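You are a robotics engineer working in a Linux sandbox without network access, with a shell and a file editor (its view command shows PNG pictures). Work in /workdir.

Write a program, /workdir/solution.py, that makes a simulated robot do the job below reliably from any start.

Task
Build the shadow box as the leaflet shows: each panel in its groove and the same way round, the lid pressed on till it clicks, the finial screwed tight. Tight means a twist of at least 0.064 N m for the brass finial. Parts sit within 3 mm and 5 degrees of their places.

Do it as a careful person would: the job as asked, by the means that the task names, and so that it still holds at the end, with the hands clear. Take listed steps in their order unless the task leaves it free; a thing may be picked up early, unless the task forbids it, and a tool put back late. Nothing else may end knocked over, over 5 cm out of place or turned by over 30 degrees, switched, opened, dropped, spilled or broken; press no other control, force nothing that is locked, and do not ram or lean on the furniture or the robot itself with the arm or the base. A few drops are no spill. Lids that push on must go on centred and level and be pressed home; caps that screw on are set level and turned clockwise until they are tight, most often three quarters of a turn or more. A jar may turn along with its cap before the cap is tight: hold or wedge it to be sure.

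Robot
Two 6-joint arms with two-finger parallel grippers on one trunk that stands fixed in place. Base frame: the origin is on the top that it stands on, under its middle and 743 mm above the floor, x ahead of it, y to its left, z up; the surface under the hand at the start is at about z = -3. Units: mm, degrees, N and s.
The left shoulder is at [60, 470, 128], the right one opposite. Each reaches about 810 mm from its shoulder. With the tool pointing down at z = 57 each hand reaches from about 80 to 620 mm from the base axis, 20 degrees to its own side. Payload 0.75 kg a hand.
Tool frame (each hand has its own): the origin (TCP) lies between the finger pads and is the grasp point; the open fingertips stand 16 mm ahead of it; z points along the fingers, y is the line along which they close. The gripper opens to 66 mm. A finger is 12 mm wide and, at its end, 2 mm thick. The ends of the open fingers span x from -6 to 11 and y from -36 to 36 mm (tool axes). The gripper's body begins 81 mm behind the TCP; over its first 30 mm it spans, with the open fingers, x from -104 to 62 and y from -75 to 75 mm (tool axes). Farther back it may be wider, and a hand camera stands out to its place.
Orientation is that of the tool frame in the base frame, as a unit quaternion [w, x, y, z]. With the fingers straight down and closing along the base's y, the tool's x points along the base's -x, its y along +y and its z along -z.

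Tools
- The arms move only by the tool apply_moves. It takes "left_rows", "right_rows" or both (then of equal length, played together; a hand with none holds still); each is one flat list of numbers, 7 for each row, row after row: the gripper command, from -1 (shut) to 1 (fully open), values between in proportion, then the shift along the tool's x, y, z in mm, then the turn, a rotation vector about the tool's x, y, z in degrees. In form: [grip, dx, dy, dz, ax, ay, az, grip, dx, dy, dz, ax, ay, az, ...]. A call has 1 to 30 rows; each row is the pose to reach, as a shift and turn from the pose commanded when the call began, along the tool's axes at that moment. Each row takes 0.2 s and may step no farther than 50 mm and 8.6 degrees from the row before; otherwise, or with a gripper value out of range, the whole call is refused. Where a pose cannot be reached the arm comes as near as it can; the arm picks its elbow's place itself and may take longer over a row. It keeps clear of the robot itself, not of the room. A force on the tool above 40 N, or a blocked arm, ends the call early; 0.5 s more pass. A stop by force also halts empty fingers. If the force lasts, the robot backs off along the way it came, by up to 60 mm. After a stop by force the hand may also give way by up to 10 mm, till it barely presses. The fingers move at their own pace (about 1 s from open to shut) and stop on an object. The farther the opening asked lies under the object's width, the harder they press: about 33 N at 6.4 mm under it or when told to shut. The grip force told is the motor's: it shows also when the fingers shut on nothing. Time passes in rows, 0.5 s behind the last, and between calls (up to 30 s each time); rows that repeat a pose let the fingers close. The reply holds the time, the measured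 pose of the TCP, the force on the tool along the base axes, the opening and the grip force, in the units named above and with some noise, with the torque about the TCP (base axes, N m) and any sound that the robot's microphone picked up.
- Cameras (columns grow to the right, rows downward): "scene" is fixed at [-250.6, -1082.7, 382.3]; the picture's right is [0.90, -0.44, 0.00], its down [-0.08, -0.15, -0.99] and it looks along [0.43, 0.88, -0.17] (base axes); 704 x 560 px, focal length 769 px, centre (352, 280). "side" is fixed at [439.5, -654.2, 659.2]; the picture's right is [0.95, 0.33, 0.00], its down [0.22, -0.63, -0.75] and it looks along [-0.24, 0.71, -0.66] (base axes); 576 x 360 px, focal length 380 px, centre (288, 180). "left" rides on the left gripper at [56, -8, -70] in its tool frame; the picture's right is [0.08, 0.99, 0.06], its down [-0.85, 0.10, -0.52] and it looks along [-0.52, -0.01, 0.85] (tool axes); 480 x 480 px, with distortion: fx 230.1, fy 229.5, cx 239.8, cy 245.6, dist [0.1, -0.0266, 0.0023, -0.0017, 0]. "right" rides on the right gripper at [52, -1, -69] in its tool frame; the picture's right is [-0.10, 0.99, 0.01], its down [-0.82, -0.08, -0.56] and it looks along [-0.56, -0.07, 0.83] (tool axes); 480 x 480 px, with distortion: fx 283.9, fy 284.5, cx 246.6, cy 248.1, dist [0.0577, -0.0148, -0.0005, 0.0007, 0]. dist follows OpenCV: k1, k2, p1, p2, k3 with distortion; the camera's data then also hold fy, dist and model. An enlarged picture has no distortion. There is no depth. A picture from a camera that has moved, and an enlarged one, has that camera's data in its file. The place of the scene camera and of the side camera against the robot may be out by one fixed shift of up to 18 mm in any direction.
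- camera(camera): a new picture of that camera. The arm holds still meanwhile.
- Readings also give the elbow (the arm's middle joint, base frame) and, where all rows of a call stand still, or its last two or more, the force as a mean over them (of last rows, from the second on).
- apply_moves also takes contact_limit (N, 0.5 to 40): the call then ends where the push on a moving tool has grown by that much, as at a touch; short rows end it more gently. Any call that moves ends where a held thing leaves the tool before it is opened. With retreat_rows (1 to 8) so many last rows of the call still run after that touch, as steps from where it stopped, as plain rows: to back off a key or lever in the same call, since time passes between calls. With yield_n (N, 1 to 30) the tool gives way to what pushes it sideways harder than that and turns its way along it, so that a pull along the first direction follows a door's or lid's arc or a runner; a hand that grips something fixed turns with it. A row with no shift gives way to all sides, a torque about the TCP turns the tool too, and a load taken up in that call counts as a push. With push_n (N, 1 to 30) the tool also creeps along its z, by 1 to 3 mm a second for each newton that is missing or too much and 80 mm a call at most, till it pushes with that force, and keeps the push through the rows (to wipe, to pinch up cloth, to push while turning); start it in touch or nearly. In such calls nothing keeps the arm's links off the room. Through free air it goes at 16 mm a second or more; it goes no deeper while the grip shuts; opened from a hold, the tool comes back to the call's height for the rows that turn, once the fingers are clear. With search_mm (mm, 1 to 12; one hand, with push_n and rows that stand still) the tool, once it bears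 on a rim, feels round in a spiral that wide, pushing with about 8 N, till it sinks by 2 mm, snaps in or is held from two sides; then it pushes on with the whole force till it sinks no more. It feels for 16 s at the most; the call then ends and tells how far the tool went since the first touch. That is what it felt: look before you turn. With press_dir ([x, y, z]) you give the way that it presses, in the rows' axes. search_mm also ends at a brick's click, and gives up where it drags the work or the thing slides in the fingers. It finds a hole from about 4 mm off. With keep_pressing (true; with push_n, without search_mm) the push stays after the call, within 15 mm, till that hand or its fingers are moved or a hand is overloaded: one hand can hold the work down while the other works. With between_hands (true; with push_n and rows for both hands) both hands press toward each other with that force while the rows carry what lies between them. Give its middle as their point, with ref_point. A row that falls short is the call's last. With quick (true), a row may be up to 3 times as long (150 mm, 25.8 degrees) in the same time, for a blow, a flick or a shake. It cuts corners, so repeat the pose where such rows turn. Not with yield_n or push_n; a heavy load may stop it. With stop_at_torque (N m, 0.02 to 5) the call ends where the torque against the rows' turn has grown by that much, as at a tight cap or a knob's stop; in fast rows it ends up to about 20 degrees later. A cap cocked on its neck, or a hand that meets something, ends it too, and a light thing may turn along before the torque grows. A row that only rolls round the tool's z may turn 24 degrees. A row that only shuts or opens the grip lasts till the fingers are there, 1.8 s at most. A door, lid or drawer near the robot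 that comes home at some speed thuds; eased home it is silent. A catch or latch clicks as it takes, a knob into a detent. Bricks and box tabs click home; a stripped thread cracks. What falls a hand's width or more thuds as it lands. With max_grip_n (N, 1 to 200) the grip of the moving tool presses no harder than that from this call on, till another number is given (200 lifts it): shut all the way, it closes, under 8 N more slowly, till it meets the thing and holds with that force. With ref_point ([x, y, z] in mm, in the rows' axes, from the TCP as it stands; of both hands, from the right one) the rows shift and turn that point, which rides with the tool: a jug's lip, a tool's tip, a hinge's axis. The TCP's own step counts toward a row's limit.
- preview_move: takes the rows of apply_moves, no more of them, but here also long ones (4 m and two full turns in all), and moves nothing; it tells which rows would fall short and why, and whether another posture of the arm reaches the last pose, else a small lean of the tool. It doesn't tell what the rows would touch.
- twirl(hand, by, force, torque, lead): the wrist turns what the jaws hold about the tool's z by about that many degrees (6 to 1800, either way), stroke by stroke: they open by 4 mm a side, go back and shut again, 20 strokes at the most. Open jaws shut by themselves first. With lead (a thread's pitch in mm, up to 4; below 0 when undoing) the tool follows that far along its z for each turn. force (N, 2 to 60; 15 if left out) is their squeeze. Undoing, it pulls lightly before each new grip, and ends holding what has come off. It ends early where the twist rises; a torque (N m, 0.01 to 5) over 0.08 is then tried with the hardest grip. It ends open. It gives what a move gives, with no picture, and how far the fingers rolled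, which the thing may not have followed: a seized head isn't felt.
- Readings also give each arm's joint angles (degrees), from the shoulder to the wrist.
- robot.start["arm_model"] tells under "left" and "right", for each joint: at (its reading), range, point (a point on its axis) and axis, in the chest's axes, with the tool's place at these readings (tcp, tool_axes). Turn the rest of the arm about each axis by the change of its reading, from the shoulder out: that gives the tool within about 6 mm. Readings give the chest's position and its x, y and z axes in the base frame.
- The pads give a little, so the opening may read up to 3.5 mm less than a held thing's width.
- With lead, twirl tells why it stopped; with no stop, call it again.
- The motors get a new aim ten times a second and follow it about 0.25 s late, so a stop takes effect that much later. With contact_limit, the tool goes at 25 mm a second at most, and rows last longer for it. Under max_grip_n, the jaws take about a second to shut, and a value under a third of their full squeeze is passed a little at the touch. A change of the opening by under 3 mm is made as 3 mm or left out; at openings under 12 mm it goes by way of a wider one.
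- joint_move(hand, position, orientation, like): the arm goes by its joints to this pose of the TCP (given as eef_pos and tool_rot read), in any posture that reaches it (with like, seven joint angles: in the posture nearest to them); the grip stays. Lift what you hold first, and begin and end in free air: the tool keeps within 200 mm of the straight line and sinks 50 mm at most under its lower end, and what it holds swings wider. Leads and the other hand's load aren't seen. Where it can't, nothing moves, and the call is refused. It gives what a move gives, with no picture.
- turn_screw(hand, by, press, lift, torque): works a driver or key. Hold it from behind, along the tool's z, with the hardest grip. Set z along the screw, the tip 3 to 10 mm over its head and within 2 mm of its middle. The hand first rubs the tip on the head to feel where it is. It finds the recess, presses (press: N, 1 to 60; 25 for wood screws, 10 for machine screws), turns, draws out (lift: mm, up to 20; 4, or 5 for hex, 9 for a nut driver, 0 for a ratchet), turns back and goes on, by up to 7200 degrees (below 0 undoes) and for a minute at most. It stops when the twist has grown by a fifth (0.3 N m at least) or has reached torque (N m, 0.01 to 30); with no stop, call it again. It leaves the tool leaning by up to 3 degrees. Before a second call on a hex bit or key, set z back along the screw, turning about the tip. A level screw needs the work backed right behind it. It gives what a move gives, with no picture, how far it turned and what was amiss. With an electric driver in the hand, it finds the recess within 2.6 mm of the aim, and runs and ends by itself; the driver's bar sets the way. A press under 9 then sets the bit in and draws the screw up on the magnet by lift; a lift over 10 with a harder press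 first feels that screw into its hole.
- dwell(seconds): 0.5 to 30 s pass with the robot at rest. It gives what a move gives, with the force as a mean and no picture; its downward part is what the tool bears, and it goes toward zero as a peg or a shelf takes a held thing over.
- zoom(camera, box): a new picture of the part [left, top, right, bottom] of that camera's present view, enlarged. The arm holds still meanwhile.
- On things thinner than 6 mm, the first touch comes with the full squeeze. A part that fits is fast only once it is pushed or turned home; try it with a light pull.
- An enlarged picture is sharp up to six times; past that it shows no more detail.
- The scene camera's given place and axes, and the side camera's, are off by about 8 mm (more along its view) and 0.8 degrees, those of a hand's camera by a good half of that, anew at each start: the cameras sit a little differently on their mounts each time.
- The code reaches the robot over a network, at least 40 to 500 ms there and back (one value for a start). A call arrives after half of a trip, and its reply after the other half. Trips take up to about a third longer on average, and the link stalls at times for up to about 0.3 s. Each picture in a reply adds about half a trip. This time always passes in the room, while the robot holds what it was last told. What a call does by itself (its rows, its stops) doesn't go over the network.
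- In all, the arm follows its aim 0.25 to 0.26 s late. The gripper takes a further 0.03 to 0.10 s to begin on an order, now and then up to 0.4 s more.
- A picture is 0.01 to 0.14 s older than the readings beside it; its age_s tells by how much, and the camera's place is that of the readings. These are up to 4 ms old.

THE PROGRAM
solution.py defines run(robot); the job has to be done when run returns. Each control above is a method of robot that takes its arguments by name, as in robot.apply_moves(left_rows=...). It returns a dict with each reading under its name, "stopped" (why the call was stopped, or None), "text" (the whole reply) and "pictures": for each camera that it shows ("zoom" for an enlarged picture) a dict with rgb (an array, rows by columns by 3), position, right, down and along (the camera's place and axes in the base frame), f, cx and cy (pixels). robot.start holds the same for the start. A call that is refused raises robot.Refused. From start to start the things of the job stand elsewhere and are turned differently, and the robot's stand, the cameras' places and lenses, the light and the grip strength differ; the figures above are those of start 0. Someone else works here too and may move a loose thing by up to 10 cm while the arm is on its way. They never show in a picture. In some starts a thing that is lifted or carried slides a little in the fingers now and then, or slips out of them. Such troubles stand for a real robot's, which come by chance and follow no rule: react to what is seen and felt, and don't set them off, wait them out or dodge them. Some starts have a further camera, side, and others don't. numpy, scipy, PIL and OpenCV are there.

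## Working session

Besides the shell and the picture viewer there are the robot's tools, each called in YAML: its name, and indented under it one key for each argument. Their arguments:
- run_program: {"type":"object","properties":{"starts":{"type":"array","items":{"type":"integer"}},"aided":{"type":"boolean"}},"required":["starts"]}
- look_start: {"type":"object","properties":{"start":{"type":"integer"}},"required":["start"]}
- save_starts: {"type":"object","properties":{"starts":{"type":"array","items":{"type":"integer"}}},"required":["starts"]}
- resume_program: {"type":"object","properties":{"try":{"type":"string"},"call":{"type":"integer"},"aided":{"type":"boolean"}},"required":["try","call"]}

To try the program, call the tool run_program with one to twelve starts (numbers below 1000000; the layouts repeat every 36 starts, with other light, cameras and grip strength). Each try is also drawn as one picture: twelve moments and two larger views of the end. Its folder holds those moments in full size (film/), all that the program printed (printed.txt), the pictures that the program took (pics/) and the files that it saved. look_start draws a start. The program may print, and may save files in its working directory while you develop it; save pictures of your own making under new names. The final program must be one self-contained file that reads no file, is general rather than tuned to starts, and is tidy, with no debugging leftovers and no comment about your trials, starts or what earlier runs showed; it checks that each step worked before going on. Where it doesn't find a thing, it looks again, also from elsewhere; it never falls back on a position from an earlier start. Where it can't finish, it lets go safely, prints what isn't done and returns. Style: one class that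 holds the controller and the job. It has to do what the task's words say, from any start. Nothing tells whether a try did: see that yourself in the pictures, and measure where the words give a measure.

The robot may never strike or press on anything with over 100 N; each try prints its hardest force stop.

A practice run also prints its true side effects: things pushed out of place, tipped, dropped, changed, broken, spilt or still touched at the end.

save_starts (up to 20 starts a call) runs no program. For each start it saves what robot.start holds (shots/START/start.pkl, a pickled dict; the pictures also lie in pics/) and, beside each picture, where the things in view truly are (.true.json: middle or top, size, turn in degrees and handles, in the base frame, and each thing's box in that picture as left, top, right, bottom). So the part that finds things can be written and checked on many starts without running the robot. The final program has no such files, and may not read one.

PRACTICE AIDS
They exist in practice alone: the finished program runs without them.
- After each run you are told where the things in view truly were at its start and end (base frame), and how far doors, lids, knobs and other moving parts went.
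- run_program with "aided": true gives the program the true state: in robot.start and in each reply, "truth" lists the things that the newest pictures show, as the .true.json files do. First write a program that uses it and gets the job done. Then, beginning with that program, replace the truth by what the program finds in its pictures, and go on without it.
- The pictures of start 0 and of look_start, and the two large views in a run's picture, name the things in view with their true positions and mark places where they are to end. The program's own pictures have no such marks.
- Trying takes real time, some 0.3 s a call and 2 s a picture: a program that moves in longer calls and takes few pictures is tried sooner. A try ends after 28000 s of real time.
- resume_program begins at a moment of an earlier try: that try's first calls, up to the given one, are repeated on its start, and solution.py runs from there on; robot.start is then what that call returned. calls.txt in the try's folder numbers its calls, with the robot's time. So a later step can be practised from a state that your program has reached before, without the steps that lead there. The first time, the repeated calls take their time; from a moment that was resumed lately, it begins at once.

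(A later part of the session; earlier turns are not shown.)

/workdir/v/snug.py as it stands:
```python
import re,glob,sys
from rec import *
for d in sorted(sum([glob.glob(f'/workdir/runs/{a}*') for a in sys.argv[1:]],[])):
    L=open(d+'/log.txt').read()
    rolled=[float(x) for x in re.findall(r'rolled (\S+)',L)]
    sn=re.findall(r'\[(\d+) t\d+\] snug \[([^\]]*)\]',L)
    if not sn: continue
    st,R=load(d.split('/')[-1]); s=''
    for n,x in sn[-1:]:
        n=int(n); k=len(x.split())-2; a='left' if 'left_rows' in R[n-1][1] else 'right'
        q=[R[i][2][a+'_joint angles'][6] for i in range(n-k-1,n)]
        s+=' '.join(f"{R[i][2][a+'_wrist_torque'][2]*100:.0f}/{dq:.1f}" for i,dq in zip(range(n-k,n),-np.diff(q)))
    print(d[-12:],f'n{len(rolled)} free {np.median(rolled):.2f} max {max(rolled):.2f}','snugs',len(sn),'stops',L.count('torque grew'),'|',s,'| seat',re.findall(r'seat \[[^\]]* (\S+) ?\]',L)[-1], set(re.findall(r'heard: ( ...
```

run_program:
  starts: [228,229,230,231,232,233,234,235,236,237,238,239]

```text
start 228: the program ran to its end; ended at 1674 s after 762 calls; force stops 0; side effects: none; picture: runs/054_start228/film.png
truly, at the start (base frame, mm): grooved case middle [350.0, 53.0, 48.0], turned 44.0 degrees; sky panel middle [392.0, -276.0, 45.0], turned 75.0 degrees; hills panel middle [318.0, -256.0, 45.0], turned 75.0 degrees; village panel middle [308.0, 309.0, 45.0], turned 94.0 degrees; forest panel middle [355.0, -266.0, 45.0], turned 75.0 degrees; stag panel middle [403.0, 315.0, 45.0], turned 94.0 degrees; clear pane middle [356.0, 312.0, 45.0], turned 94.0 degrees; gabled lid middle [222.0, -295.0, 31.0], turned 89.0 degrees; brass finial middle [183.0, 291.0, 3.0], turned 106.0 degrees; shadow box leaflet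 middle [565.0, -92.0, 126.0], turned -92.0 degrees; panel board middle [313.0, -255.0, 1.0], turned -105.0 degrees; slotted board middle [332.0, 311.0, 1.0], turned -86.0 degrees
truly, at the end (base frame, mm): grooved case middle [206.0, 5.0, 48.0], turned 178.0 degrees; sky panel middle [205.0, -22.0, 54.0], turned 178.0 degrees; hills panel middle [206.0, -11.0, 54.0], turned 178.0 degrees; village panel middle [206.0, 0.0, 54.0], turned 178.0 degrees; forest panel middle [206.0, 10.0, 54.0], turned 178.0 degrees; stag panel middle [207.0, 21.0, 54.0], turned 178.0 degrees; clear pane middle [207.0, 31.0, 54.0], turned -2.0 degrees; gabled lid middle [206.0, 5.0, 121.0], turned -2.0 degrees; brass finial middle [206.0, 5.0, 153.0], turned -41.0 degrees; panel board middle [310.0, -257.0, 1.0], turned -105.0 degrees; slotted board middle [326.0, 312.0, 1.0], turned -86.0 degrees
fit the sky panel: the sky panel did not enter its groove
The shadow box is built.

start 229: the program ran to its end; ended at 1900 s after 853 calls; force stops 0; side effects: none; picture: runs/054_start229/film.png
truly, at the start (base frame, mm): grooved case middle [281.0, 15.0, 47.0], turned 147.0 degrees; sky panel middle [347.0, -215.0, 44.0], turned 88.0 degrees; hills panel middle [360.0, 279.0, 44.0], turned -94.0 degrees; village panel middle [269.0, -213.0, 44.0], turned -91.0 degrees; forest panel middle [308.0, -214.0, 44.0], turned 88.0 degrees; stag panel middle [263.0, 285.0, 44.0], turned 86.0 degrees; clear pane middle [311.0, 282.0, 44.0], turned 86.0 degrees; gabled lid middle [151.0, -216.0, 31.0], turned -93.0 degrees; brass finial middle [147.0, 323.0, 1.0], turned -72.0 degrees; shadow box leaflet middle [514.0, -78.0, 125.0], turned -92.0 degrees; panel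 board middle [264.0, -213.0, 0.0], turned -92.0 degrees; slotted board middle [287.0, 284.0, 0.0], turned -94.0 degrees
truly, at the end (base frame, mm): grooved case middle [191.0, 6.0, 47.0], turned -178.0 degrees; sky panel middle [192.0, -21.0, 54.0], turned -178.0 degrees; hills panel middle [192.0, -10.0, 54.0], turned -178.0 degrees; village panel middle [190.0, 0.0, 54.0], turned -178.0 degrees; forest panel middle [191.0, 11.0, 54.0], turned -178.0 degrees; stag panel middle [190.0, 22.0, 54.0], turned -178.0 degrees; clear pane middle [190.0, 32.0, 54.0], turned -178.0 degrees; gabled lid middle [191.0, 6.0, 122.0], turned -178.0 degrees; brass finial middle [191.0, 6.0, 155.0], turned -39.0 degrees; slotted board middle [283.0, 285.0, 0.0], turned -94.0 degrees; panel board middle [261.0, -215.0, 0.0], turned -92.0 degrees; shadow box leaflet middle [514.0, -78.0, 125.0], turned -92.0 degrees
fit the sky panel: the case is not where it should be
fit the sky panel: stopped in row 20 (left hand): the held thing left the tool; the commanded pose is now the measured one
The shadow box is built.

start 230: the program ran to its end; ended at 1593 s after 672 calls; force stops 0; side effects: none; picture: runs/054_start230/film.png
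truly, at the start (base frame, mm): grooved case middle [301.0, 60.0, 56.0], turned 19.0 degrees; sky panel middle [352.0, -236.0, 53.0], turned 85.0 degrees; hills panel middle [270.0, -229.0, 53.0], turned 86.0 degrees; village panel middle [422.0, 272.0, 53.0], turned 90.0 degrees; forest panel middle [311.0, -233.0, 53.0], turned 86.0 degrees; stag panel middle [319.0, 272.0, 53.0], turned 90.0 degrees; clear pane middle [370.0, 272.0, 53.0], turned 90.0 degrees; gabled lid middle [191.0, -286.0, 41.0], turned 93.0 degrees; brass finial middle [188.0, 292.0, 7.0], turned -31.0 degrees; slotted board middle [344.0, 272.0, 5.0], turned -90.0 degrees; panel board middle [265.0, -229.0, 5.0], turned -94.0 degrees; shadow box leaflet middle [560.0, 48.0, 130.0], turned -93.0 degrees
truly, at the end (base frame, mm): grooved case middle [200.0, 1.0, 56.0], turned 180.0 degrees; sky panel middle [200.0, -27.0, 62.0], turned 180.0 degrees; hills panel middle [200.0, -15.0, 62.0], turned 180.0 degrees; village panel middle [200.0, -4.0, 62.0], turned 180.0 degrees; forest panel middle [199.0, 7.0, 62.0], turned 180.0 degrees; stag panel middle [200.0, 19.0, 62.0], turned 180.0 degrees; clear pane middle [200.0, 30.0, 62.0], turned 0.0 degrees; gabled lid middle [200.0, 1.0, 135.0], turned 0.0 degrees; brass finial middle [200.0, 1.0, 170.0], turned -125.0 degrees; panel board middle [264.0, -229.0, 5.0], turned -95.0 degrees; slotted board middle [342.0, 273.0, 5.0], turned -90.0 degrees
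set the finial on: the finial is no longer where it was
The shadow box is built.

start 231: the program ran to its end; ended at 1492 s after 756 calls; force stops 0; side effects: none; picture: runs/054_start231/film.png
truly, at the start (base frame, mm): grooved case middle [295.0, 66.0, 52.0], turned -35.0 degrees; sky panel middle [420.0, -193.0, 49.0], turned 81.0 degrees; hills panel middle [382.0, -187.0, 49.0], turned -99.0 degrees; village panel middle [242.0, 327.0, 49.0], turned -76.0 degrees; forest panel middle [345.0, -181.0, 49.0], turned -99.0 degrees; stag panel middle [333.0, 350.0, 49.0], turned -76.0 degrees; clear pane middle [287.0, 338.0, 49.0], turned 104.0 degrees; gabled lid middle [236.0, -231.0, 34.0], turned -112.0 degrees; brass finial middle [174.0, 347.0, 22.0], turned 25.0 degrees; panel board middle [340.0, -180.0, 5.0], turned -99.0 degrees; shadow box leaflet middle [561.0, 60.0, 130.0], turned -86.0 degrees; slotted board middle [265.0, 333.0, 5.0], turned -76.0 degrees
truly, at the end (base frame, mm): grooved case middle [189.0, 1.0, 52.0], turned -166.0 degrees; sky panel middle [195.0, -24.0, 58.0], turned -166.0 degrees; hills panel middle [192.0, -13.0, 58.0], turned -166.0 degrees; village panel middle [190.0, -4.0, 58.0], turned -166.0 degrees; forest panel middle [188.0, 6.0, 58.0], turned -166.0 degrees; stag panel middle [184.0, 16.0, 58.0], turned -166.0 degrees; clear pane middle [182.0, 27.0, 58.0], turned 14.0 degrees; gabled lid middle [189.0, 1.0, 125.0], turned -166.0 degrees; brass finial middle [189.0, 1.0, 156.0], turned 97.0 degrees; slotted board middle [262.0, 333.0, 5.0], turned -76.0 degrees; panel board middle [338.0, -182.0, 5.0], turned -100.0 degrees
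press the lid on: the lid is no longer where it was
set the finial on: stopped in row 9 (left hand): the held thing left the tool; the commanded pose is now the measured one
The shadow box is built.

start 232: the program ran to its end; ended at 1553 s after 728 calls; force stops 0; side effects: none; picture: runs/054_start232/film.png
truly, at the start (base frame, mm): grooved case middle [207.0, -3.0, 56.0], turned -100.0 degrees; sky panel middle [270.0, 322.0, 52.0], turned 99.0 degrees; hills panel middle [318.0, 330.0, 52.0], turned -81.0 degrees; village panel middle [278.0, -212.0, 52.0], turned -86.0 degrees; forest panel middle [356.0, -207.0, 52.0], turned 93.0 degrees; stag panel middle [317.0, -209.0, 52.0], turned 94.0 degrees; clear pane middle [222.0, 314.0, 52.0], turned 99.0 degrees; gabled lid middle [175.0, -261.0, 41.0], turned 180.0 degrees; brass finial middle [142.0, 364.0, 25.0], turned 16.0 degrees; two-hook tree half middle [357.0, -735.0, 108.0], turned -85.0 degrees; four-hook tree half middle [438.0, -749.0, 103.0], turned -85.0 degrees; tree board middle [397.0, -737.0, 8.0], turned -85.0 degrees; slotted board middle [246.0, 318.0, 8.0], turned -81.0 degrees; panel board middle [273.0, -212.0, 8.0], turned -87.0 degrees; shadow box leaflet middle [492.0, 85.0, 132.0], turned -84.0 degrees
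truly, at the end (base frame, mm): grooved case middle [194.0, 18.0, 56.0], turned 1.0 degrees; sky panel middle [194.0, 45.0, 62.0], turned 1.0 degrees; hills panel middle [194.0, 34.0, 62.0], turned 1.0 degrees; village panel middle [194.0, 24.0, 62.0], turned 1.0 degrees; forest panel middle [194.0, 13.0, 62.0], turned 1.0 degrees; stag panel middle [194.0, 2.0, 62.0], turned 0.0 degrees; clear pane middle [194.0, -8.0, 62.0], turned 1.0 degrees; gabled lid middle [194.0, 18.0, 130.0], turned -179.0 degrees; brass finial middle [194.0, 18.0, 163.0], turned 29.0 degrees; slotted board middle [245.0, 319.0, 8.0], turned -81.0 degrees; panel board middle [273.0, -213.0, 8.0], turned -87.0 degrees; shadow box leaflet middle [492.0, 85.0, 132.0], turned -84.0 degrees
The shadow box is built.

start 233: the program ran to its end; ended at 1500 s after 696 calls; force stops 0; side effects: none; picture: runs/054_start233/film.png
truly, at the start (base frame, mm): grooved case middle [315.0, 24.0, 56.0], turned -106.0 degrees; sky panel middle [338.0, -230.0, 53.0], turned 80.0 degrees; hills panel middle [254.0, -216.0, 53.0], turned 80.0 degrees; village panel middle [358.0, 300.0, 53.0], turned 84.0 degrees; forest panel middle [296.0, -223.0, 53.0], turned 80.0 degrees; stag panel middle [411.0, 295.0, 53.0], turned -95.0 degrees; clear pane middle [305.0, 306.0, 53.0], turned -96.0 degrees; gabled lid middle [158.0, -249.0, 40.0], turned 97.0 degrees; brass finial middle [242.0, 369.0, 23.0], turned 16.0 degrees; slotted board middle [332.0, 303.0, 4.0], turned -96.0 degrees; panel board middle [249.0, -215.0, 4.0], turned -100.0 degrees; shadow box leaflet middle [565.0, 21.0, 128.0], turned -96.0 degrees
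truly, at the end (base frame, mm): grooved case middle [192.0, 6.0, 56.0], turned -180.0 degrees; sky panel middle [192.0, -24.0, 63.0], turned -180.0 degrees; hills panel middle [192.0, -11.0, 63.0], turned 180.0 degrees; village panel middle [192.0, 0.0, 63.0], turned -180.0 degrees; forest panel middle [191.0, 12.0, 63.0], turned 180.0 degrees; stag panel middle [192.0, 23.0, 63.0], turned 180.0 degrees; clear pane middle [191.0, 35.0, 63.0], turned 0.0 degrees; gabled lid middle [192.0, 6.0, 138.0], turned 0.0 degrees; brass finial middle [192.0, 6.0, 174.0], turned -91.0 degrees; panel board middle [248.0, -215.0, 4.0], turned -100.0 degrees; slotted board middle [330.0, 303.0, 4.0], turned -96.0 degrees
The shadow box is built.

start 234: the program ran to its end; ended at 1472 s after 635 calls; force stops 0; side effects: none; picture: runs/054_start234/film.png
truly, at the start (base frame, mm): grooved case middle [258.0, 19.0, 57.0], turned -124.0 degrees; sky panel middle [216.0, 286.0, 54.0], turned -78.0 degrees; hills panel middle [266.0, 296.0, 54.0], turned 102.0 degrees; village panel middle [316.0, 307.0, 54.0], turned 102.0 degrees; forest panel middle [317.0, -253.0, 54.0], turned 82.0 degrees; stag panel middle [277.0, -248.0, 54.0], turned 82.0 degrees; clear pane middle [355.0, -259.0, 54.0], turned -98.0 degrees; gabled lid middle [173.0, -220.0, 42.0], turned 39.0 degrees; brass finial middle [94.0, 340.0, 9.0], turned 67.0 degrees; shadow box leaflet middle [530.0, -3.0, 132.0], turned -78.0 degrees; panel board middle [272.0, -247.0, 7.0], turned -98.0 degrees; slotted board middle [241.0, 291.0, 7.0], turned -78.0 degrees
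truly, at the end (base frame, mm): grooved case middle [198.0, -1.0, 57.0], turned 0.0 degrees; sky panel middle [199.0, 27.0, 64.0], turned 0.0 degrees; hills panel middle [198.0, 16.0, 64.0], turned 0.0 degrees; village panel middle [198.0, 5.0, 64.0], turned 0.0 degrees; forest panel middle [198.0, -6.0, 64.0], turned 0.0 degrees; stag panel middle [198.0, -17.0, 64.0], turned 0.0 degrees; clear pane middle [199.0, -28.0, 64.0], turned 0.0 degrees; gabled lid middle [198.0, -1.0, 136.0], turned 0.0 degrees; brass finial middle [198.0, -1.0, 171.0], turned 55.0 degrees; slotted board middle [240.0, 292.0, 7.0], turned -78.0 degrees; panel board middle [268.0, -248.0, 7.0], turned -98.0 degrees
The shadow box is built.

start 235: the program ran to its end; ended at 1478 s after 714 calls; force stops 0; side effects: none; picture: runs/054_start235/film.png
truly, at the start (base frame, mm): grooved case middle [250.0, 44.0, 51.0], turned 67.0 degrees; sky panel middle [389.0, 285.0, 48.0], turned 77.0 degrees; hills panel middle [351.0, 294.0, 48.0], turned -103.0 degrees; village panel middle [196.0, -251.0, 48.0], turned 83.0 degrees; forest panel middle [312.0, 302.0, 48.0], turned -103.0 degrees; stag panel middle [245.0, -257.0, 48.0], turned 83.0 degrees; clear pane middle [294.0, -263.0, 48.0], turned 83.0 degrees; gabled lid middle [85.0, -278.0, 29.0], turned -87.0 degrees; brass finial middle [174.0, 317.0, 5.0], turned -76.0 degrees; shadow box leaflet middle [480.0, -43.0, 128.0], turned -101.0 degrees; panel board middle [307.0, 303.0, 3.0], turned -103.0 degrees; slotted board middle [220.0, -254.0, 3.0], turned -97.0 degrees
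truly, at the end (base frame, mm): grooved case middle [200.0, 2.0, 51.0], turned 0.0 degrees; sky panel middle [200.0, 30.0, 58.0], turned 0.0 degrees; hills panel middle [201.0, 18.0, 58.0], turned 0.0 degrees; village panel middle [200.0, 8.0, 58.0], turned 0.0 degrees; forest panel middle [201.0, -3.0, 58.0], turned 0.0 degrees; stag panel middle [201.0, -14.0, 58.0], turned 0.0 degrees; clear pane middle [201.0, -24.0, 58.0], turned 0.0 degrees; gabled lid middle [200.0, 2.0, 127.0], turned -180.0 degrees; brass finial middle [200.0, 2.0, 160.0], turned -129.0 degrees; slotted board middle [218.0, -254.0, 3.0], turned -97.0 degrees; panel board middle [306.0, 304.0, 3.0], turned -103.0 degrees; shadow box leaflet middle [480.0, -43.0, 128.0], turned -101.0 degrees
The shadow box is built.

start 236: the program ran to its end; ended at 1642 s after 790 calls; force stops 0; side effects: none; picture: runs/054_start236/film.png
truly, at the start (base frame, mm): grooved case middle [253.0, -29.0, 58.0], turned -3.0 degrees; sky panel middle [385.0, -229.0, 54.0], turned 96.0 degrees; hills panel middle [303.0, -237.0, 54.0], turned 96.0 degrees; village panel middle [182.0, 243.0, 54.0], turned -67.0 degrees; forest panel middle [344.0, -233.0, 54.0], turned 96.0 degrees; stag panel middle [277.0, 284.0, 54.0], turned -67.0 degrees; clear pane middle [230.0, 264.0, 54.0], turned 113.0 degrees; gabled lid middle [251.0, -316.0, 42.0], turned 93.0 degrees; brass finial middle [68.0, 230.0, 9.0], turned -83.0 degrees; shadow box leaflet middle [496.0, 141.0, 131.0], turned -93.0 degrees; panel board middle [298.0, -238.0, 7.0], turned -84.0 degrees; slotted board middle [206.0, 253.0, 7.0], turned -67.0 degrees
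truly, at the end (base frame, mm): grooved case middle [194.0, -1.0, 58.0], turned 179.0 degrees; sky panel middle [193.0, -30.0, 64.0], turned 179.0 degrees; hills panel middle [193.0, -18.0, 64.0], turned 179.0 degrees; village panel middle [194.0, -7.0, 64.0], turned 179.0 degrees; forest panel middle [194.0, 4.0, 64.0], turned 179.0 degrees; stag panel middle [194.0, 16.0, 64.0], turned 179.0 degrees; clear pane middle [194.0, 27.0, 64.0], turned 179.0 degrees; gabled lid middle [194.0, -1.0, 137.0], turned -1.0 degrees; brass finial middle [194.0, -1.0, 171.0], turned 141.0 degrees; slotted board middle [205.0, 254.0, 7.0], turned -66.0 degrees; panel board middle [298.0, -238.0, 7.0], turned -84.0 degrees; shadow box leaflet middle [496.0, 141.0, 131.0], turned -93.0 degrees
fit the forest panel: stopped in row 4 (left hand): the arm was blocked; the commanded pose is now the measured one
set the finial on: stopped in row 12 (left hand): the held thing left the tool; the commanded pose is now the measured one
set the finial on: the finial is not between the fingers
set the finial on: stopped in row 9 (left hand): the held thing left the tool; the commanded pose is now the measured one
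The shadow box is built.

start 237: the program ran to its end; ended at 1407 s after 674 calls; force stops 0; side effects: none; picture: runs/054_start237/film.png
truly, at the start (base frame, mm): grooved case middle [350.0, 88.0, 49.0], turned 149.0 degrees; sky panel middle [432.0, -169.0, 46.0], turned 87.0 degrees; hills panel middle [395.0, -167.0, 46.0], turned -93.0 degrees; village panel middle [241.0, 355.0, 46.0], turned -94.0 degrees; forest panel middle [358.0, -165.0, 46.0], turned -93.0 degrees; stag panel middle [334.0, 349.0, 46.0], turned -94.0 degrees; clear pane middle [288.0, 352.0, 46.0], turned 86.0 degrees; gabled lid middle [233.0, -134.0, 31.0], turned 115.0 degrees; brass finial middle [242.0, 479.0, 5.0], turned 70.0 degrees; two-hook tree half middle [522.0, -625.0, 106.0], turned -122.0 degrees; slotted board middle [265.0, 354.0, 3.0], turned -94.0 degrees; shadow box leaflet middle [564.0, 167.0, 128.0], turned -86.0 degrees; tree board middle [553.0, -651.0, 4.0], turned -122.0 degrees; panel board middle [354.0, -165.0, 3.0], turned -93.0 degrees
truly, at the end (base frame, mm): grooved case middle [178.0, 19.0, 49.0], turned -163.0 degrees; sky panel middle [186.0, -5.0, 55.0], turned -163.0 degrees; hills panel middle [183.0, 5.0, 55.0], turned -163.0 degrees; village panel middle [180.0, 14.0, 55.0], turned -163.0 degrees; forest panel middle [176.0, 23.0, 55.0], turned -163.0 degrees; stag panel middle [173.0, 34.0, 55.0], turned -163.0 degrees; clear pane middle [171.0, 44.0, 55.0], turned -163.0 degrees; gabled lid middle [178.0, 19.0, 120.0], turned -162.0 degrees; brass finial middle [178.0, 19.0, 151.0], turned -166.0 degrees; slotted board middle [263.0, 354.0, 3.0], turned -94.0 degrees; panel board middle [352.0,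 -165.0, 3.0], turned -93.0 degrees; shadow box leaflet middle [564.0, 167.0, 128.0], turned -86.0 degrees
The shadow box is built.

start 238: the program ran to its end; ended at 1347 s after 642 calls; force stops 0; side effects: none; picture: runs/054_start238/film.png
truly, at the start (base frame, mm): grooved case middle [165.0, -11.0, 59.0], turned 95.0 degrees; sky panel middle [240.0, -266.0, 56.0], turned -107.0 degrees; hills panel middle [281.0, -279.0, 56.0], turned 73.0 degrees; village panel middle [407.0, 201.0, 56.0], turned 78.0 degrees; forest panel middle [200.0, -254.0, 56.0], turned -107.0 degrees; stag panel middle [303.0, 224.0, 56.0], turned 78.0 degrees; clear pane middle [355.0, 213.0, 56.0], turned 78.0 degrees; gabled lid middle [107.0, -231.0, 44.0], turned -88.0 degrees; brass finial middle [182.0, 300.0, 9.0], turned 27.0 degrees; slotted board middle [329.0, 218.0, 7.0], turned -102.0 degrees; shadow box leaflet middle [493.0, -100.0, 131.0], turned -105.0 degrees; panel board middle [195.0, -252.0, 7.0], turned -107.0 degrees
truly, at the end (base frame, mm): grooved case middle [193.0, 0.0, 59.0], turned -180.0 degrees; sky panel middle [194.0, -29.0, 66.0], turned -180.0 degrees; hills panel middle [193.0, -18.0, 66.0], turned -180.0 degrees; village panel middle [193.0, -6.0, 66.0], turned -180.0 degrees; forest panel middle [193.0, 6.0, 66.0], turned -180.0 degrees; stag panel middle [194.0, 17.0, 66.0], turned -180.0 degrees; clear pane middle [193.0, 28.0, 66.0], turned 0.0 degrees; gabled lid middle [193.0, 0.0, 141.0], turned -180.0 degrees; brass finial middle [193.0, 0.0, 176.0], turned 6.0 degrees; panel board middle [194.0, -253.0, 7.0], turned -108.0 degrees; slotted board middle [328.0, 219.0, 7.0], turned -102.0 degrees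; shadow box leaflet middle [493.0, -100.0, 131.0], turned -105.0 degrees
The shadow box is built.

start 239: the program ran to its end; ended at 1874 s after 810 calls; force stops 0; side effects: none; picture: runs/054_start239/film.png
truly, at the start (base frame, mm): grooved case middle [366.0, 54.0, 48.0], turned 82.0 degrees; sky panel middle [445.0, 268.0, 45.0], turned 82.0 degrees; hills panel middle [437.0, -199.0, 45.0], turned 93.0 degrees; village panel middle [370.0, 278.0, 45.0], turned 82.0 degrees; forest panel middle [390.0, -201.0, 45.0], turned 93.0 degrees; stag panel middle [407.0, 273.0, 45.0], turned 82.0 degrees; clear pane middle [342.0, -204.0, 45.0], turned -88.0 degrees; gabled lid middle [268.0, -280.0, 30.0], turned 71.0 degrees; brass finial middle [245.0, 315.0, 3.0], turned -179.0 degrees; slotted board middle [366.0, -203.0, 1.0], turned -87.0 degrees; panel board middle [365.0, 279.0, 1.0], turned -98.0 degrees; shadow box leaflet middle [603.0, 55.0, 126.0], turned -94.0 degrees
truly, at the end (base frame, mm): grooved case middle [197.0, 7.0, 48.0], turned -7.0 degrees; sky panel middle [200.0, 33.0, 54.0], turned -7.0 degrees; hills panel middle [199.0, 23.0, 54.0], turned -7.0 degrees; village panel middle [198.0, 12.0, 54.0], turned -7.0 degrees; forest panel middle [196.0, 2.0, 54.0], turned -7.0 degrees; stag panel middle [195.0, -8.0, 54.0], turned -7.0 degrees; clear pane middle [193.0, -18.0, 54.0], turned 173.0 degrees; gabled lid middle [197.0, 7.0, 121.0], turned -7.0 degrees; brass finial middle [197.0, 7.0, 153.0], turned -175.0 degrees; panel board middle [362.0, 280.0, 1.0], turned -98.0 degrees; slotted board middle [364.0, -203.0, 1.0], turned -87.0 degrees
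screw the finial tight: stopped in row 2 (left hand): the held thing left the tool; the commanded pose is now the measured one
The shadow box is built.
```

```bash
cd /workdir && ./py v/snug.py 054 2>&1 | cut -c1-220; for s in 228 229 236 239; do grep -n -i "trouble\|: the \|stopped" runs/054_start$s/log.txt | cut -c1-200; done
```

```text
054_start228 n22 free 0.06 max 0.08 snugs 1 stops 1 | 30/1.1 30/2.8 30/2.2 | seat -0.1 
054_start229 n22 free 0.05 max 0.10 snugs 2 stops 1 | 30/1.2 29/2.4 31/2.5 | seat -0.3 
054_start230 n22 free 0.05 max 0.09 snugs 1 stops 1 | 25/1.4 29/2.4 28/2.5 | seat -0.3 
054_start231 n20 free 0.07 max 0.09 snugs 2 stops 2 | 26/1.1 26/2.8 27/2.2 | seat -0.2 
054_start232 n25 free 0.05 max 0.21 snugs 2 stops 0 | 18/2.4 17/2.7 20/2.4 19/2.5 14/2.5 15/2.4 21/2.6 25/2.3 32/2.6 | seat -0.6 
054_start233 n22 free 0.04 max 0.09 snugs 1 stops 1 | 25/1.5 33/2.3 35/2.3 | seat -0.4 
054_start234 n11 free 0.06 max 0.09 snugs 1 stops 1 | 17/1.7 29/2.5 36/2.5 | seat 0.7 
054_start235 n19 free 0.06 max 0.12 snugs 2 stops 1 | 25/1.2 31/2.2 37/2.4 | seat -0.6 
054_start236 n17 free 0.06 max 0.09 snugs 1 stops 1 | 24/1.6 31/2.4 23/2.6 | seat -0.5 
054_start237 n18 free 0.04 max 0.15 snugs 1 stops 1 | 30/1.9 26/2.1 23/2.5 | seat -0.4 
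054_start238 n17 free 0.05 max 0.09 snugs 1 stops 1 | 31/1.8 34/2.2 34/2.6 | seat -0.3 
054_start239 n23 free 0.06 max 0.12 snugs 5 stops 4 | 27/1.6 29/2.3 27/2.3 | seat 0.1 
387:[747 t1648]   TEXT ['stopped in row 9 (left hand): the torque grew by the amount asked; the commanded pose is now the measured one']
144:[244 t582]   TEXT ['heard: thud, thud', 'stopped in row 20 (left hand): the held thing left the tool; the commanded pose is now the measured one']
145:[244 t582] FAIL hand_over stopped in row 20 (left hand): the held thing left the tool; the commanded pose is now the measured one
146:[244 t582] FAIL fit_panel stopped in row 20 (left hand): the held thing left the tool; the commanded pose is now the measured one
415:[836 t1873]   TEXT ['stopped in row 7 (left hand): the torque grew by the amount asked; the commanded pose is now the measured one']
212:[323 t708]   TEXT ['the left upper arm leant on something, up to 14 N', 'stopped in row 4 (left hand): the arm was blocked; the commanded pose is now the measured one']
213:[323 t708] FAIL fit_panel stopped in row 4 (left hand): the arm was blocked; the commanded pose is now the measured one
293:[475 t1014]   TEXT ['stopped in row 12 (left hand): the held thing left the tool; the commanded pose is now the measured one']
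294:[475 t1014] FAIL stand_finial stopped in row 12 (left hand): the held thing left the tool; the commanded pose is now the measured one
295:[475 t1014] FAIL fit_finial stopped in row 12 (left hand): the held thing left the tool; the commanded pose is now the measured one
346:[629 t1292]   TEXT ['stopped in row 9 (left hand): the held thing left the tool; the commanded pose is now the measured one']
347:[629 t1292] FAIL pick stopped in row 9 (left hand): the held thing left the tool; the commanded pose is now the measured one
348:[629 t1292] FAIL fit_finial stopped in row 9 (left hand): the held thing left the tool; the commanded pose is now the measured one
403:[774 t1614]   TEXT ['stopped in row 13 (left hand): the torque grew by the amount asked; the commanded pose is now the measured one']
362:[719 t1707]   TEXT ['stopped in row 5 (left hand): the torque grew by the amount asked; the commanded pose is now the measured one']
364:[731 t1724]   TEXT ['stopped in row 6 (left hand): the torque grew by the amount asked; the commanded pose is now the measured one']
365:[740 t1737]   TEXT ['stopped in row 2 (left hand): the held thing left the tool; the commanded pose is now the measured one']
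366:[740 t1737] FAIL screw_finial stopped in row 2 (left hand): the held thing left the tool; the commanded pose is now the measured one
376:[777 t1820]   TEXT ['stopped in row 3 (left hand): the torque grew by the amount asked; the commanded pose is now the measured one']
378:[795 t1847]   TEXT ['stopped in row 12 (left hand): the torque grew by the amount asked; the commanded pose is now the measured one']
```

```bash
cd /workdir && cat src/f_job.py
```

```text
    # ------------------------------------------------------------------------------------ finding things

    def calibrate(self):
        """Surveys the table, finds the case and the leaflet, and calibrates both arms on the case."""
        self.forget()
        for arm in self.arms:
            x, y = self.posture(arm).tool[:2, 3] * 0.85 + arm.shoulder[:2] * 0.15
            self.slide(arm, shift(x, y, 305) @ DOWN, shift(240, 290 * arm.side, 330) @ DOWN, pace=40)
            self.grip(arm, NARROW)
        self.survey = []
        for arm in self.arms:
            views = []
            for y, yaw, pitch in (260, 90, 18), (230, 90, 0), (140, 90, -15), (200, 25, -24):
                self.travel(arm, shift(230, y * arm.side, 330) @ rz(-yaw * arm.side) @ ry(pitch) @ DOWN)
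                views.append(self.snap(arm))
            if arm.tone is None:
                arm.tone = commonest_colour(np.vstack([v.features[:180:4, ::4].reshape(-1, 3) for v in views[:3]]))
                views = [self.balance(view) for view in views]
            self.survey += views
            self.park(arm)
        self.find(self.case, self.survey)
        self.find(self.leaflet, self.survey)
        self.walls = [wall(self.where(self.leaflet) @ shift(y=200) @ rz(yaw)) for yaw in both(6)]
        # Which way the case faces shows only from its broad sides.
        for arm, across in zip(self.arms, sorted(np.outer(both(0.8), self.where(self.case)[:3, 1]), key=lambda a: -a[1])):
            self.survey.append(self.look_at(arm, self.case, UP + across, 50))
            self.park(arm)
        self.sightings = [sighting for sighting in self.sightings if sighting.spot is not self.case.spot]
        self.adjust()
        self.find(self.case, self.survey)
        for arm in self.arms:
            seen = 0
            for slack, x, y in (50, 0, 0.3), (25, 0.6, 0.6), (10, -0.6, 0.6), (0, 0, 1.4), (0, 0, 0), (0, -0.3, 0.8):
                seen += self.see(self.look_at(arm, self.case, (x, y * arm.side, 1), slack, fresh=True), self.case)
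            self.park(arm)
            if seen < 4:
                raise RuntimeError('the case was not seen well enough')

    def find_parts(self):
        for thing in self.lid, *self.boards:
            self.find(thing, self.survey)
        self.find_panels()
        self.unexplored = []
        self.find(self.finial, self.survey)

    def find(self, thing, views=(), search=True):
        """Finds a thing in some views, or else by looking round the table from more and more places.

        Without search, a thing that the views don't show is taken to be where it was.
        """
        lying = np.concatenate([rz(np.arange(0, 360, 30)) @ ry(tilt) for tilt in (90, 60)] + [[np.eye(4)]])
        attitudes, xs, ys = {
            'case': (rz(np.arange(0, 360, 15)), (80, 480), (-220, 220)),
            'leaflet': (rz(np.arange(-114, -65, 8)), (260, 620), (-280, 280)),
            'left board': (rz(np.arange(0, 180, 10)), (0, 550), (80, 500)),
            'right board': (rz(np.arange(0, 180, 10)), (0, 550), (-500, -80)),
            'lid': (shift(z=12) @ rz(np.arange(0, 180, 12)), (-60, 550), (-520, 520)),
            'finial': (np.concatenate([shift(z=z) @ lying for z in (8, 23)]), (-100, 560), (-560, 580)),
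        }.get(thing.name, (None, (-60, 600), (-540, 560)))

        def allowed(x, y):
            return xs[0] < x < xs[1] and ys[0] < y < ys[1]

        def views_round(point, count, tilt, distance, radius=1e3):
            arm = self.nearest_arm(point)
            self.park(self.other(arm))
            self.grip(arm, NARROW)
            return [self.look(arm, point, toward, distance, radius, self.boards)
                    for toward in (rz(np.arange(count) * 360 / count + 50 * self.attempt) @ ry(tilt))[:, :3, 2]]

        def located_in(pictures):
            return self.locate(thing, pictures, self.candidates(thing, pictures, attitudes, allowed))

        def found_in(pictures):
            if thing.name in PANELS:
                return any(self.locate_panel(thing, views_round(pose[:3, 3], 3, 32, 270, 125))
                           for pose in self.tumbled(thing, pictures)[:2] if allowed(*pose[:2, 3]))
            if thing is self.finial:
                return any(located_in(views_round(glint, 2, 22, 200, 45))
                           for glint in [point for point in self.glints(pictures) if allowed(*point[:2])][:2])
            return located_in(pictures)

        before = thing.spot
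        self.lose(thing)
        if views and found_in(views):
            return
        if not search:
            thing.spot = before
            return
        places = np.c_[tuple(grid(*[np.linspace(a + 110, b - 110, 2 + (b - a) // 400) for a, b in (xs, ys)], [0]))]
        places = places[self.room(places + 400 * UP, self.things) > 0]
        places = sorted(places, key=lambda place: norm(place - (thing.last + [(np.mean(xs), np.mean(ys), 0)])[0]))
        if not any(found_in(views_round(place, 3, 18, 370)) for place in thing.last + places):
            raise RuntimeError(f'the {thing.name} is not to be found')

    def glints(self, views):
        """Places near the table where small patches of brass show, the clearest first."""
        found = []
        for view in map(self.placed, views):
            brass = likeness(view.features, BRASS)
            patch = cv2.GaussianBlur(brass, (0, 0), 3) - 1.5 * cv2.GaussianBlur(brass, (0, 0), 14)
            pixels = np.argwhere((patch == ndimage.maximum_filter(patch, 25)) & (patch > 0.12))[:, ::-1]
            eye, lines = view.pose[:3, 3], sight_lines(view, pixels)
            points = eye + lines * (self.table + 15 - eye[2]) / np.minimum(lines[:, 2:], -1e-3)
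            printed = cast(view, pixels, [(self.leaflet.rough, self.placing(self.leaflet))])[1] >= 0
            found += zip(patch[tuple(pixels[~printed].T[::-1])], points[~printed])
        places = []
        for _, point in sorted(found, key=lambda entry: -entry[0]):
            if all(norm(point - place) > 40 for place in places):
                places.append(point)
        return places

    def find_boards(self):
        """Looks at each board from four sides, and gives the views that face its panels."""
        facing = []
        for arm, board in zip(self.arms, self.boards):
            self.park(self.other(arm))
            sides = self.where(board) @ rz(np.arange(0, 360, 90) + 12 * (self.attempt % 3)) @ rx(22)
            views = [self.look(arm, self.on(board, z=45)[:3, 3], side, 330, 160, self.things) for side in sides[:, :3, 2]]
            self.find(board, views, search=False)
            facing.append(sorted(views, key=lambda view: abs((inv(self.where(board)) @ view.pose)[1, 3]))[2:])
        return facing

    def find_panels(self):
        views = self.find_boards()
        self.sort_panels(views)
        for panel in self.panels:
            if not any([self.see(view, panel) for view in views[panel.slot[0] is self.boards[1]]]) and self.attempt < 2:
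                raise RuntimeError(f'the {panel.name} does not show in a slot')

    def find_again(self, panel):
        """Finds a panel wherever it has got to. Those that wait in their slots go with the boards."""
        self.lose(panel)
        panel.slot, views = None, self.find_boards()
        for waiting in self.panels:
            if waiting.slot:
                board, y, yaw = waiting.slot
                turned = (inv(self.where(waiting)) @ self.where(board) @ rz(yaw))[0, 0] < 0
                self.suppose_in_slot(waiting, (board, -y, yaw + 180) if turned else waiting.slot)
                for view in views[board is self.boards[1]]:
                    self.see(view, waiting)
        self.find(panel)

    # ------------------------------------------------------------------------------------ handling

    def varied(self, costs):
        """Costs with some chance in them after a failure, so that the same choice isn't made again and again."""
        return costs + self.random.uniform(0, 6 * self.attempt, costs.shape)

    def reach_for(self, arm, thing, grasp, opening):
        """Puts the open fingers round a thing, after a last look at it. grasp is the tool's pose in the thing's frame."""
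        self.travel(arm, self.where(thing) @ grasp @ shift(z=-80))
        self.grip(arm, max(opening, 50))
        holder = self.holder(thing)
        self.suppose(thing, self.where(thing), *((3, 2) if holder else ((2.5, 2.5, 1), (0.7, 0.7, 2))), holder)
        if not self.see(self.snap(arm, self.middle(thing), thing.radius + 25), thing):
            raise RuntimeError(f'the {thing.name} is no longer where it was')
        self.grip(arm, opening)
        self.approach(arm, self.where(thing) @ grasp @ shift(z=[-30, -18, -8, 0]), 10)

    def seize(self, arm, thing, grasp, width):
        """Shuts the fingers on a thing where it is width thick, which centres it between them."""
        if not max(width * self.scale - 3.6, EMPTY) < self.grip(arm, 0) < width * self.scale + 2:
            raise RuntimeError(f'the {thing.name} is not between the fingers')
        tool = self.posture(arm).tool
        pose = tool @ nudge(inv(grasp), twist(inv(tool) @ self.where(thing), inv(grasp)) * [1, 0, 1, 0, 1, 0])
        self.suppose(thing, pose, (2, 0.5, 2), (0.4, 2, 0.4), arm)

    def pick(self, arm, thing, grasp, width, opening, rise):
        self.park(self.other(arm))
        self.reach_for(arm, thing, grasp, opening)
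        thing.taken = Record(pose=self.where(thing), opening=opening, rise=rise)
        self.seize(arm, thing, grasp, width)
        self.withdraw(arm, rise * UP)

    def set_down(self, arm, place):
        thing = self.held(arm)
        self.travel(arm, self.tool_for(thing, shift(z=thing.taken.rise) @ place))
        self.approach(arm, self.tool_for(thing, shift(z=[22, 14]) @ place))
        self.slide(arm, self.tool_for(thing, shift(z=-0.5) @ place), pace=4)
        self.let_go(arm, thing.taken.opening)

    def withdraw(self, arm, step):
        """Takes the tool along a straight step, as far as the joints go."""
        tools = shift(*np.outer(step, np.linspace(0, 1, 12))) @ self.aimed(arm)
        reached = np.cumprod(within_limits(solve_joints(arm.shoulder, tools @ arm.trim), LEEWAY)).sum()
        if reached:
            self.slide(arm, tools[reached - 1], pace=10 if self.held(arm) else 15)

    def tool_for(self, thing, pose):
        """Where the tool has to be for the thing that it holds to have a pose."""
        return pose @ inv(thing.spot.pose)

    def let_go(self, arm, opening, back=55):
        """Opens the fingers and draws the hand back along them."""
        thing = self.held(arm)
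        if thing:
            self.suppose(thing, self.where(thing), 5, 4)
        self.grip(arm, opening)
        self.withdraw(arm, -back * self.aimed(arm)[:3, 2])

    # ------------------------------------------------------------------------------------ the case

    def place_case(self):
        """Stands the case where both hands reach over it and each camera can face the panels."""
        case = self.case
        x, y, skew, flip = grid(np.arange(150, 301, 10), np.arange(-60, 61, 10), (0, -15, 15, -30, 30), (0, 180))
        places = np.concatenate([[self.where(case)], shift(x, y, self.table) @ rz(skew + flip)])
        gaps = self.room(apply(self.placing(case, places), case.skin), [case]).min(1)
        elbow = np.min([solve_joints(self.nearest_arm(self.middle(panel)).shoulder,
                                     places @ shift(0, panel.groove * self.scale, 242 * self.scale) @ DOWN)[:, 2]
                        for panel in self.panels], 0)
        cost = (np.abs((heading(places) + 90) % 180 - 90) ** 2 / 100 + norm(places[:, :2, 3] - (205, 0), axis=1) / 10
                + np.maximum(45 - gaps, 0) / 3 + 100 * (gaps < 12) + np.maximum(45 - elbow, 0) ** 2 / 15)
        if cost[0] < cost.min() + 6:
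            return
        best = np.argsort(cost)[:60]
        along, tilt, flip = grid((0, -18, 18), (0, -15, 15, -28, 28), (0, 180))
        grasps = shift(along, 33.5 * self.scale, CASE_TOP * self.scale - 6) @ ry(tilt) @ rz(flip) @ DOWN @ shift(-4)
        plans = []
        for arm in self.arms:
            self.park(arm)
        for arm in self.arms:
            tools = places[np.r_[0, best], None] @ grasps
            fine = np.all([self.ease(arm, poses, [case]) > 10
                           for poses in (tools, tools @ shift(z=-80), shift(z=70) @ tools)], 0)
            roll = solve_joints(arm.shoulder, tools)[..., 5]
            total = (cost[best, None] + np.abs(along) / 4 + np.abs(tilt) / 8 + np.abs(roll[1:] - roll[0]) / 60
                     + 1e3 * ~(fine[0] & fine[1:]))
            place, grasp = np.unravel_index(total.argmin(), total.shape)
            plans.append((total.min(), arm, places[best[place]], grasps[grasp]))
        total, arm, place, grasp = min(plans, key=lambda plan: plan[0])
        if total > 1e3:
            raise RuntimeError('no hand can bring the case near')
        self.pick(arm, case, grasp, 4, 26, 30)
        self.set_down(arm, place)
        if not self.see(self.look_at(arm, case, (0, 0.4 * arm.side, 1), 20), case):
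            raise RuntimeError('the case is not where it was put')

    # ------------------------------------------------------------------------------------ the panels

    def watch(self, watcher, height, yaw, rise=28, distance=290, radius=150):
        """A view of the case, round a point at some height, from the watcher's side of it."""
        across = self.where(self.case)[:3, 1]
        across = rz(yaw)[:3, :3] @ across * np.sign(across[1]) * watcher.side
        self.grip(watcher, NARROW)
        return self.look(watcher, self.on(self.case, z=height)[:3, 3], across + UP * np.tan(np.radians(rise)), distance,
                         radius, [self.case] + [thing for thing in self.things if thing.seat or self.holder(thing)])

    def renew(self, *things):
        """Allows for things having been nudged or having slid in the fingers, the more so after a failure."""
        for thing in things:
            holder = self.holder(thing)
            mm, degrees = np.array([(2, 0.3, 2), (0.2, 2, 0.2)] if holder else (2, 1)) * min(1 + self.attempt, 3)
            self.suppose(thing, self.where(thing), mm, degrees, holder)

    def measure(self, view, *things):
        for thing in things:
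            if not self.see(view, thing):
                raise RuntimeError(f'the {thing.name} is not where it should be')

    def fit_panel(self, panel):
        seat = 0, panel.groove, CASE_FLOOR + PANEL_HEIGHT
        off = apply(inv(self.placing(self.case)), self.middle(panel)) - seat - panel.middle
        if not self.holder(panel) and norm(off / (4, 4, 9)) < 1:
            panel.seat = seat
        if not panel.seat:
            self.insert_panel(panel)
        self.check_panel(panel)

    def hold_by_top(self, panel):
        """Gets a panel into a hand that can put it in, and gives that arm."""
        if not self.holder(panel):
            self.take_panel(panel)
        for count in range(4):
            if self.attempt or count:
                self.examine(panel)
            if self.unfitness(self.holder(panel), panel, inv(panel.spot.pose)) < 1:
                return self.holder(panel)
            self.hand_over(panel)
        raise RuntimeError(f'no hand gets a good hold on the {panel.name}')

    def insert_panel(self, panel):
        case, groove, arm = self.case, panel.groove, self.hold_by_top(panel)
        watcher = self.other(arm)

        def entry(*how):
            return self.tool_for(panel, self.entry(panel, *how))

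        def corners():
            """The panel's lower corners, from the groove's mouth."""
            return apply(inv(self.on(case, 0, groove, CASE_TOP)) @ self.placing(panel), lower_corners)

        lower_corners = box(both(PANEL_HALF), [0], [-PANEL_HEIGHT])
        self.travel(arm, entry(17))
        self.renew(case, panel)
        view = self.watch(watcher, 155, -25)
        self.dbg('facing', self.fit(view, panel, rz(180)).support, self.fit(view, panel).support)
        if len(panel.solids) > 1 and self.fit(view, panel, rz(180)).support > self.fit(view, panel).support:
            self.suppose(panel, self.where(panel) @ rz(180), (2, 0.5, 2), (0.4, 2, 0.4), arm)
            self.measure(view, panel, case)
            self.park(watcher)
            self.travel(arm, entry(17))
        else:
            self.measure(view, panel, case)
        self.measure(self.watch(watcher, 155, 25), panel, case)

        # The low corner goes in first and is led against the wall, which leaves all the play to the other one.
        self.hover(arm, entry(5), 105, (0.6, 1, 2, 0.3))
        self.slide(arm, entry(-4), pace=3)
        self.dbg('in', corners())
        trim = arm.trim
        gap = CASE_INNER * self.scale - corners()[1, 0]
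        self.trim(arm, np.r_[(0.9 + 0.6 * gap) * self.where(case)[:3, 0] @ entry(0)[:3, :3], 0], 105)
        self.slide(arm, entry(-5), entry(-19), pace=2)
        self.dbg('down', corners())
        self.renew(case, panel)
        self.measure(self.snap(watcher, self.on(case, z=120)[:3, 3], 135), panel, case)
        self.dbg('seen', corners())
        if corners()[:, 2].max() > -1.3 or np.abs(corners()[:, 1]).max() > 4:
            raise RuntimeError(f'the {panel.name} did not enter its groove')
        panel.seat = 0, groove, CASE_FLOOR + PANEL_HEIGHT
        arm.trim = trim
        self.approach(arm, [entry(-22, 1, 2.5)] + [entry(-depth, 0.75, 0) for depth in (30, 50, 70)], 60)
        self.dbg('deep', corners())
        self.slide(arm, entry(-82 if groove == GROOVES[0] else -87, 0.75, 0), pace=5)
        self.dbg('end', corners())
        self.let_go(arm, NARROW)

    def check_panel(self, panel):
        """Looks whether a panel has slid home. If that doesn't show, the fingertips push it down and feel for it."""
        case = self.case
        arm = self.closest_hand(case)
        self.suppose(panel, self.on(case, *panel.seat), (1, 1, 3), 0.5)
        self.renew(case)
        view = self.watch(self.other(arm), 90, 0, 50)
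        self.measure(view, case)
        seat = self.on(case, *panel.seat)
        home = self.see(view, panel) and norm(twist(seat, self.where(panel))[:3]) < 2.5
        self.dbg('seat', twist(self.where(panel), seat)[:3])
        if not home:
            self.grip(arm, 0)
            tools = seat @ rz([90, -90]) @ DOWN @ shift(-4, 0, -15)
            tool = tools[np.abs(solve_joints(arm.shoulder, tools)[:, 5]).argmin()]
            self.park(self.other(arm))
            self.travel(arm, shift(z=100) @ tool)
            self.approach(arm, shift(z=[60, 30, 15, 0]) @ tool, 15)
            self.bear_down(arm, 7)
            proud = self.miss(arm, tool, 15)[2]
            self.dbg('felt', proud)
            self.relax(arm)
            self.withdraw(arm, 55 * UP)
            if abs(proud) > 3.5:
                raise RuntimeError(f'the {panel.name} is not down in its groove')
        panel.spot, panel.rough = None, [panel.hull]

    def closest_hand(self, thing):
        return min(self.arms, key=lambda arm: norm(self.posture(arm).tool[:2, 3] - self.middle(thing)[:2]))
```

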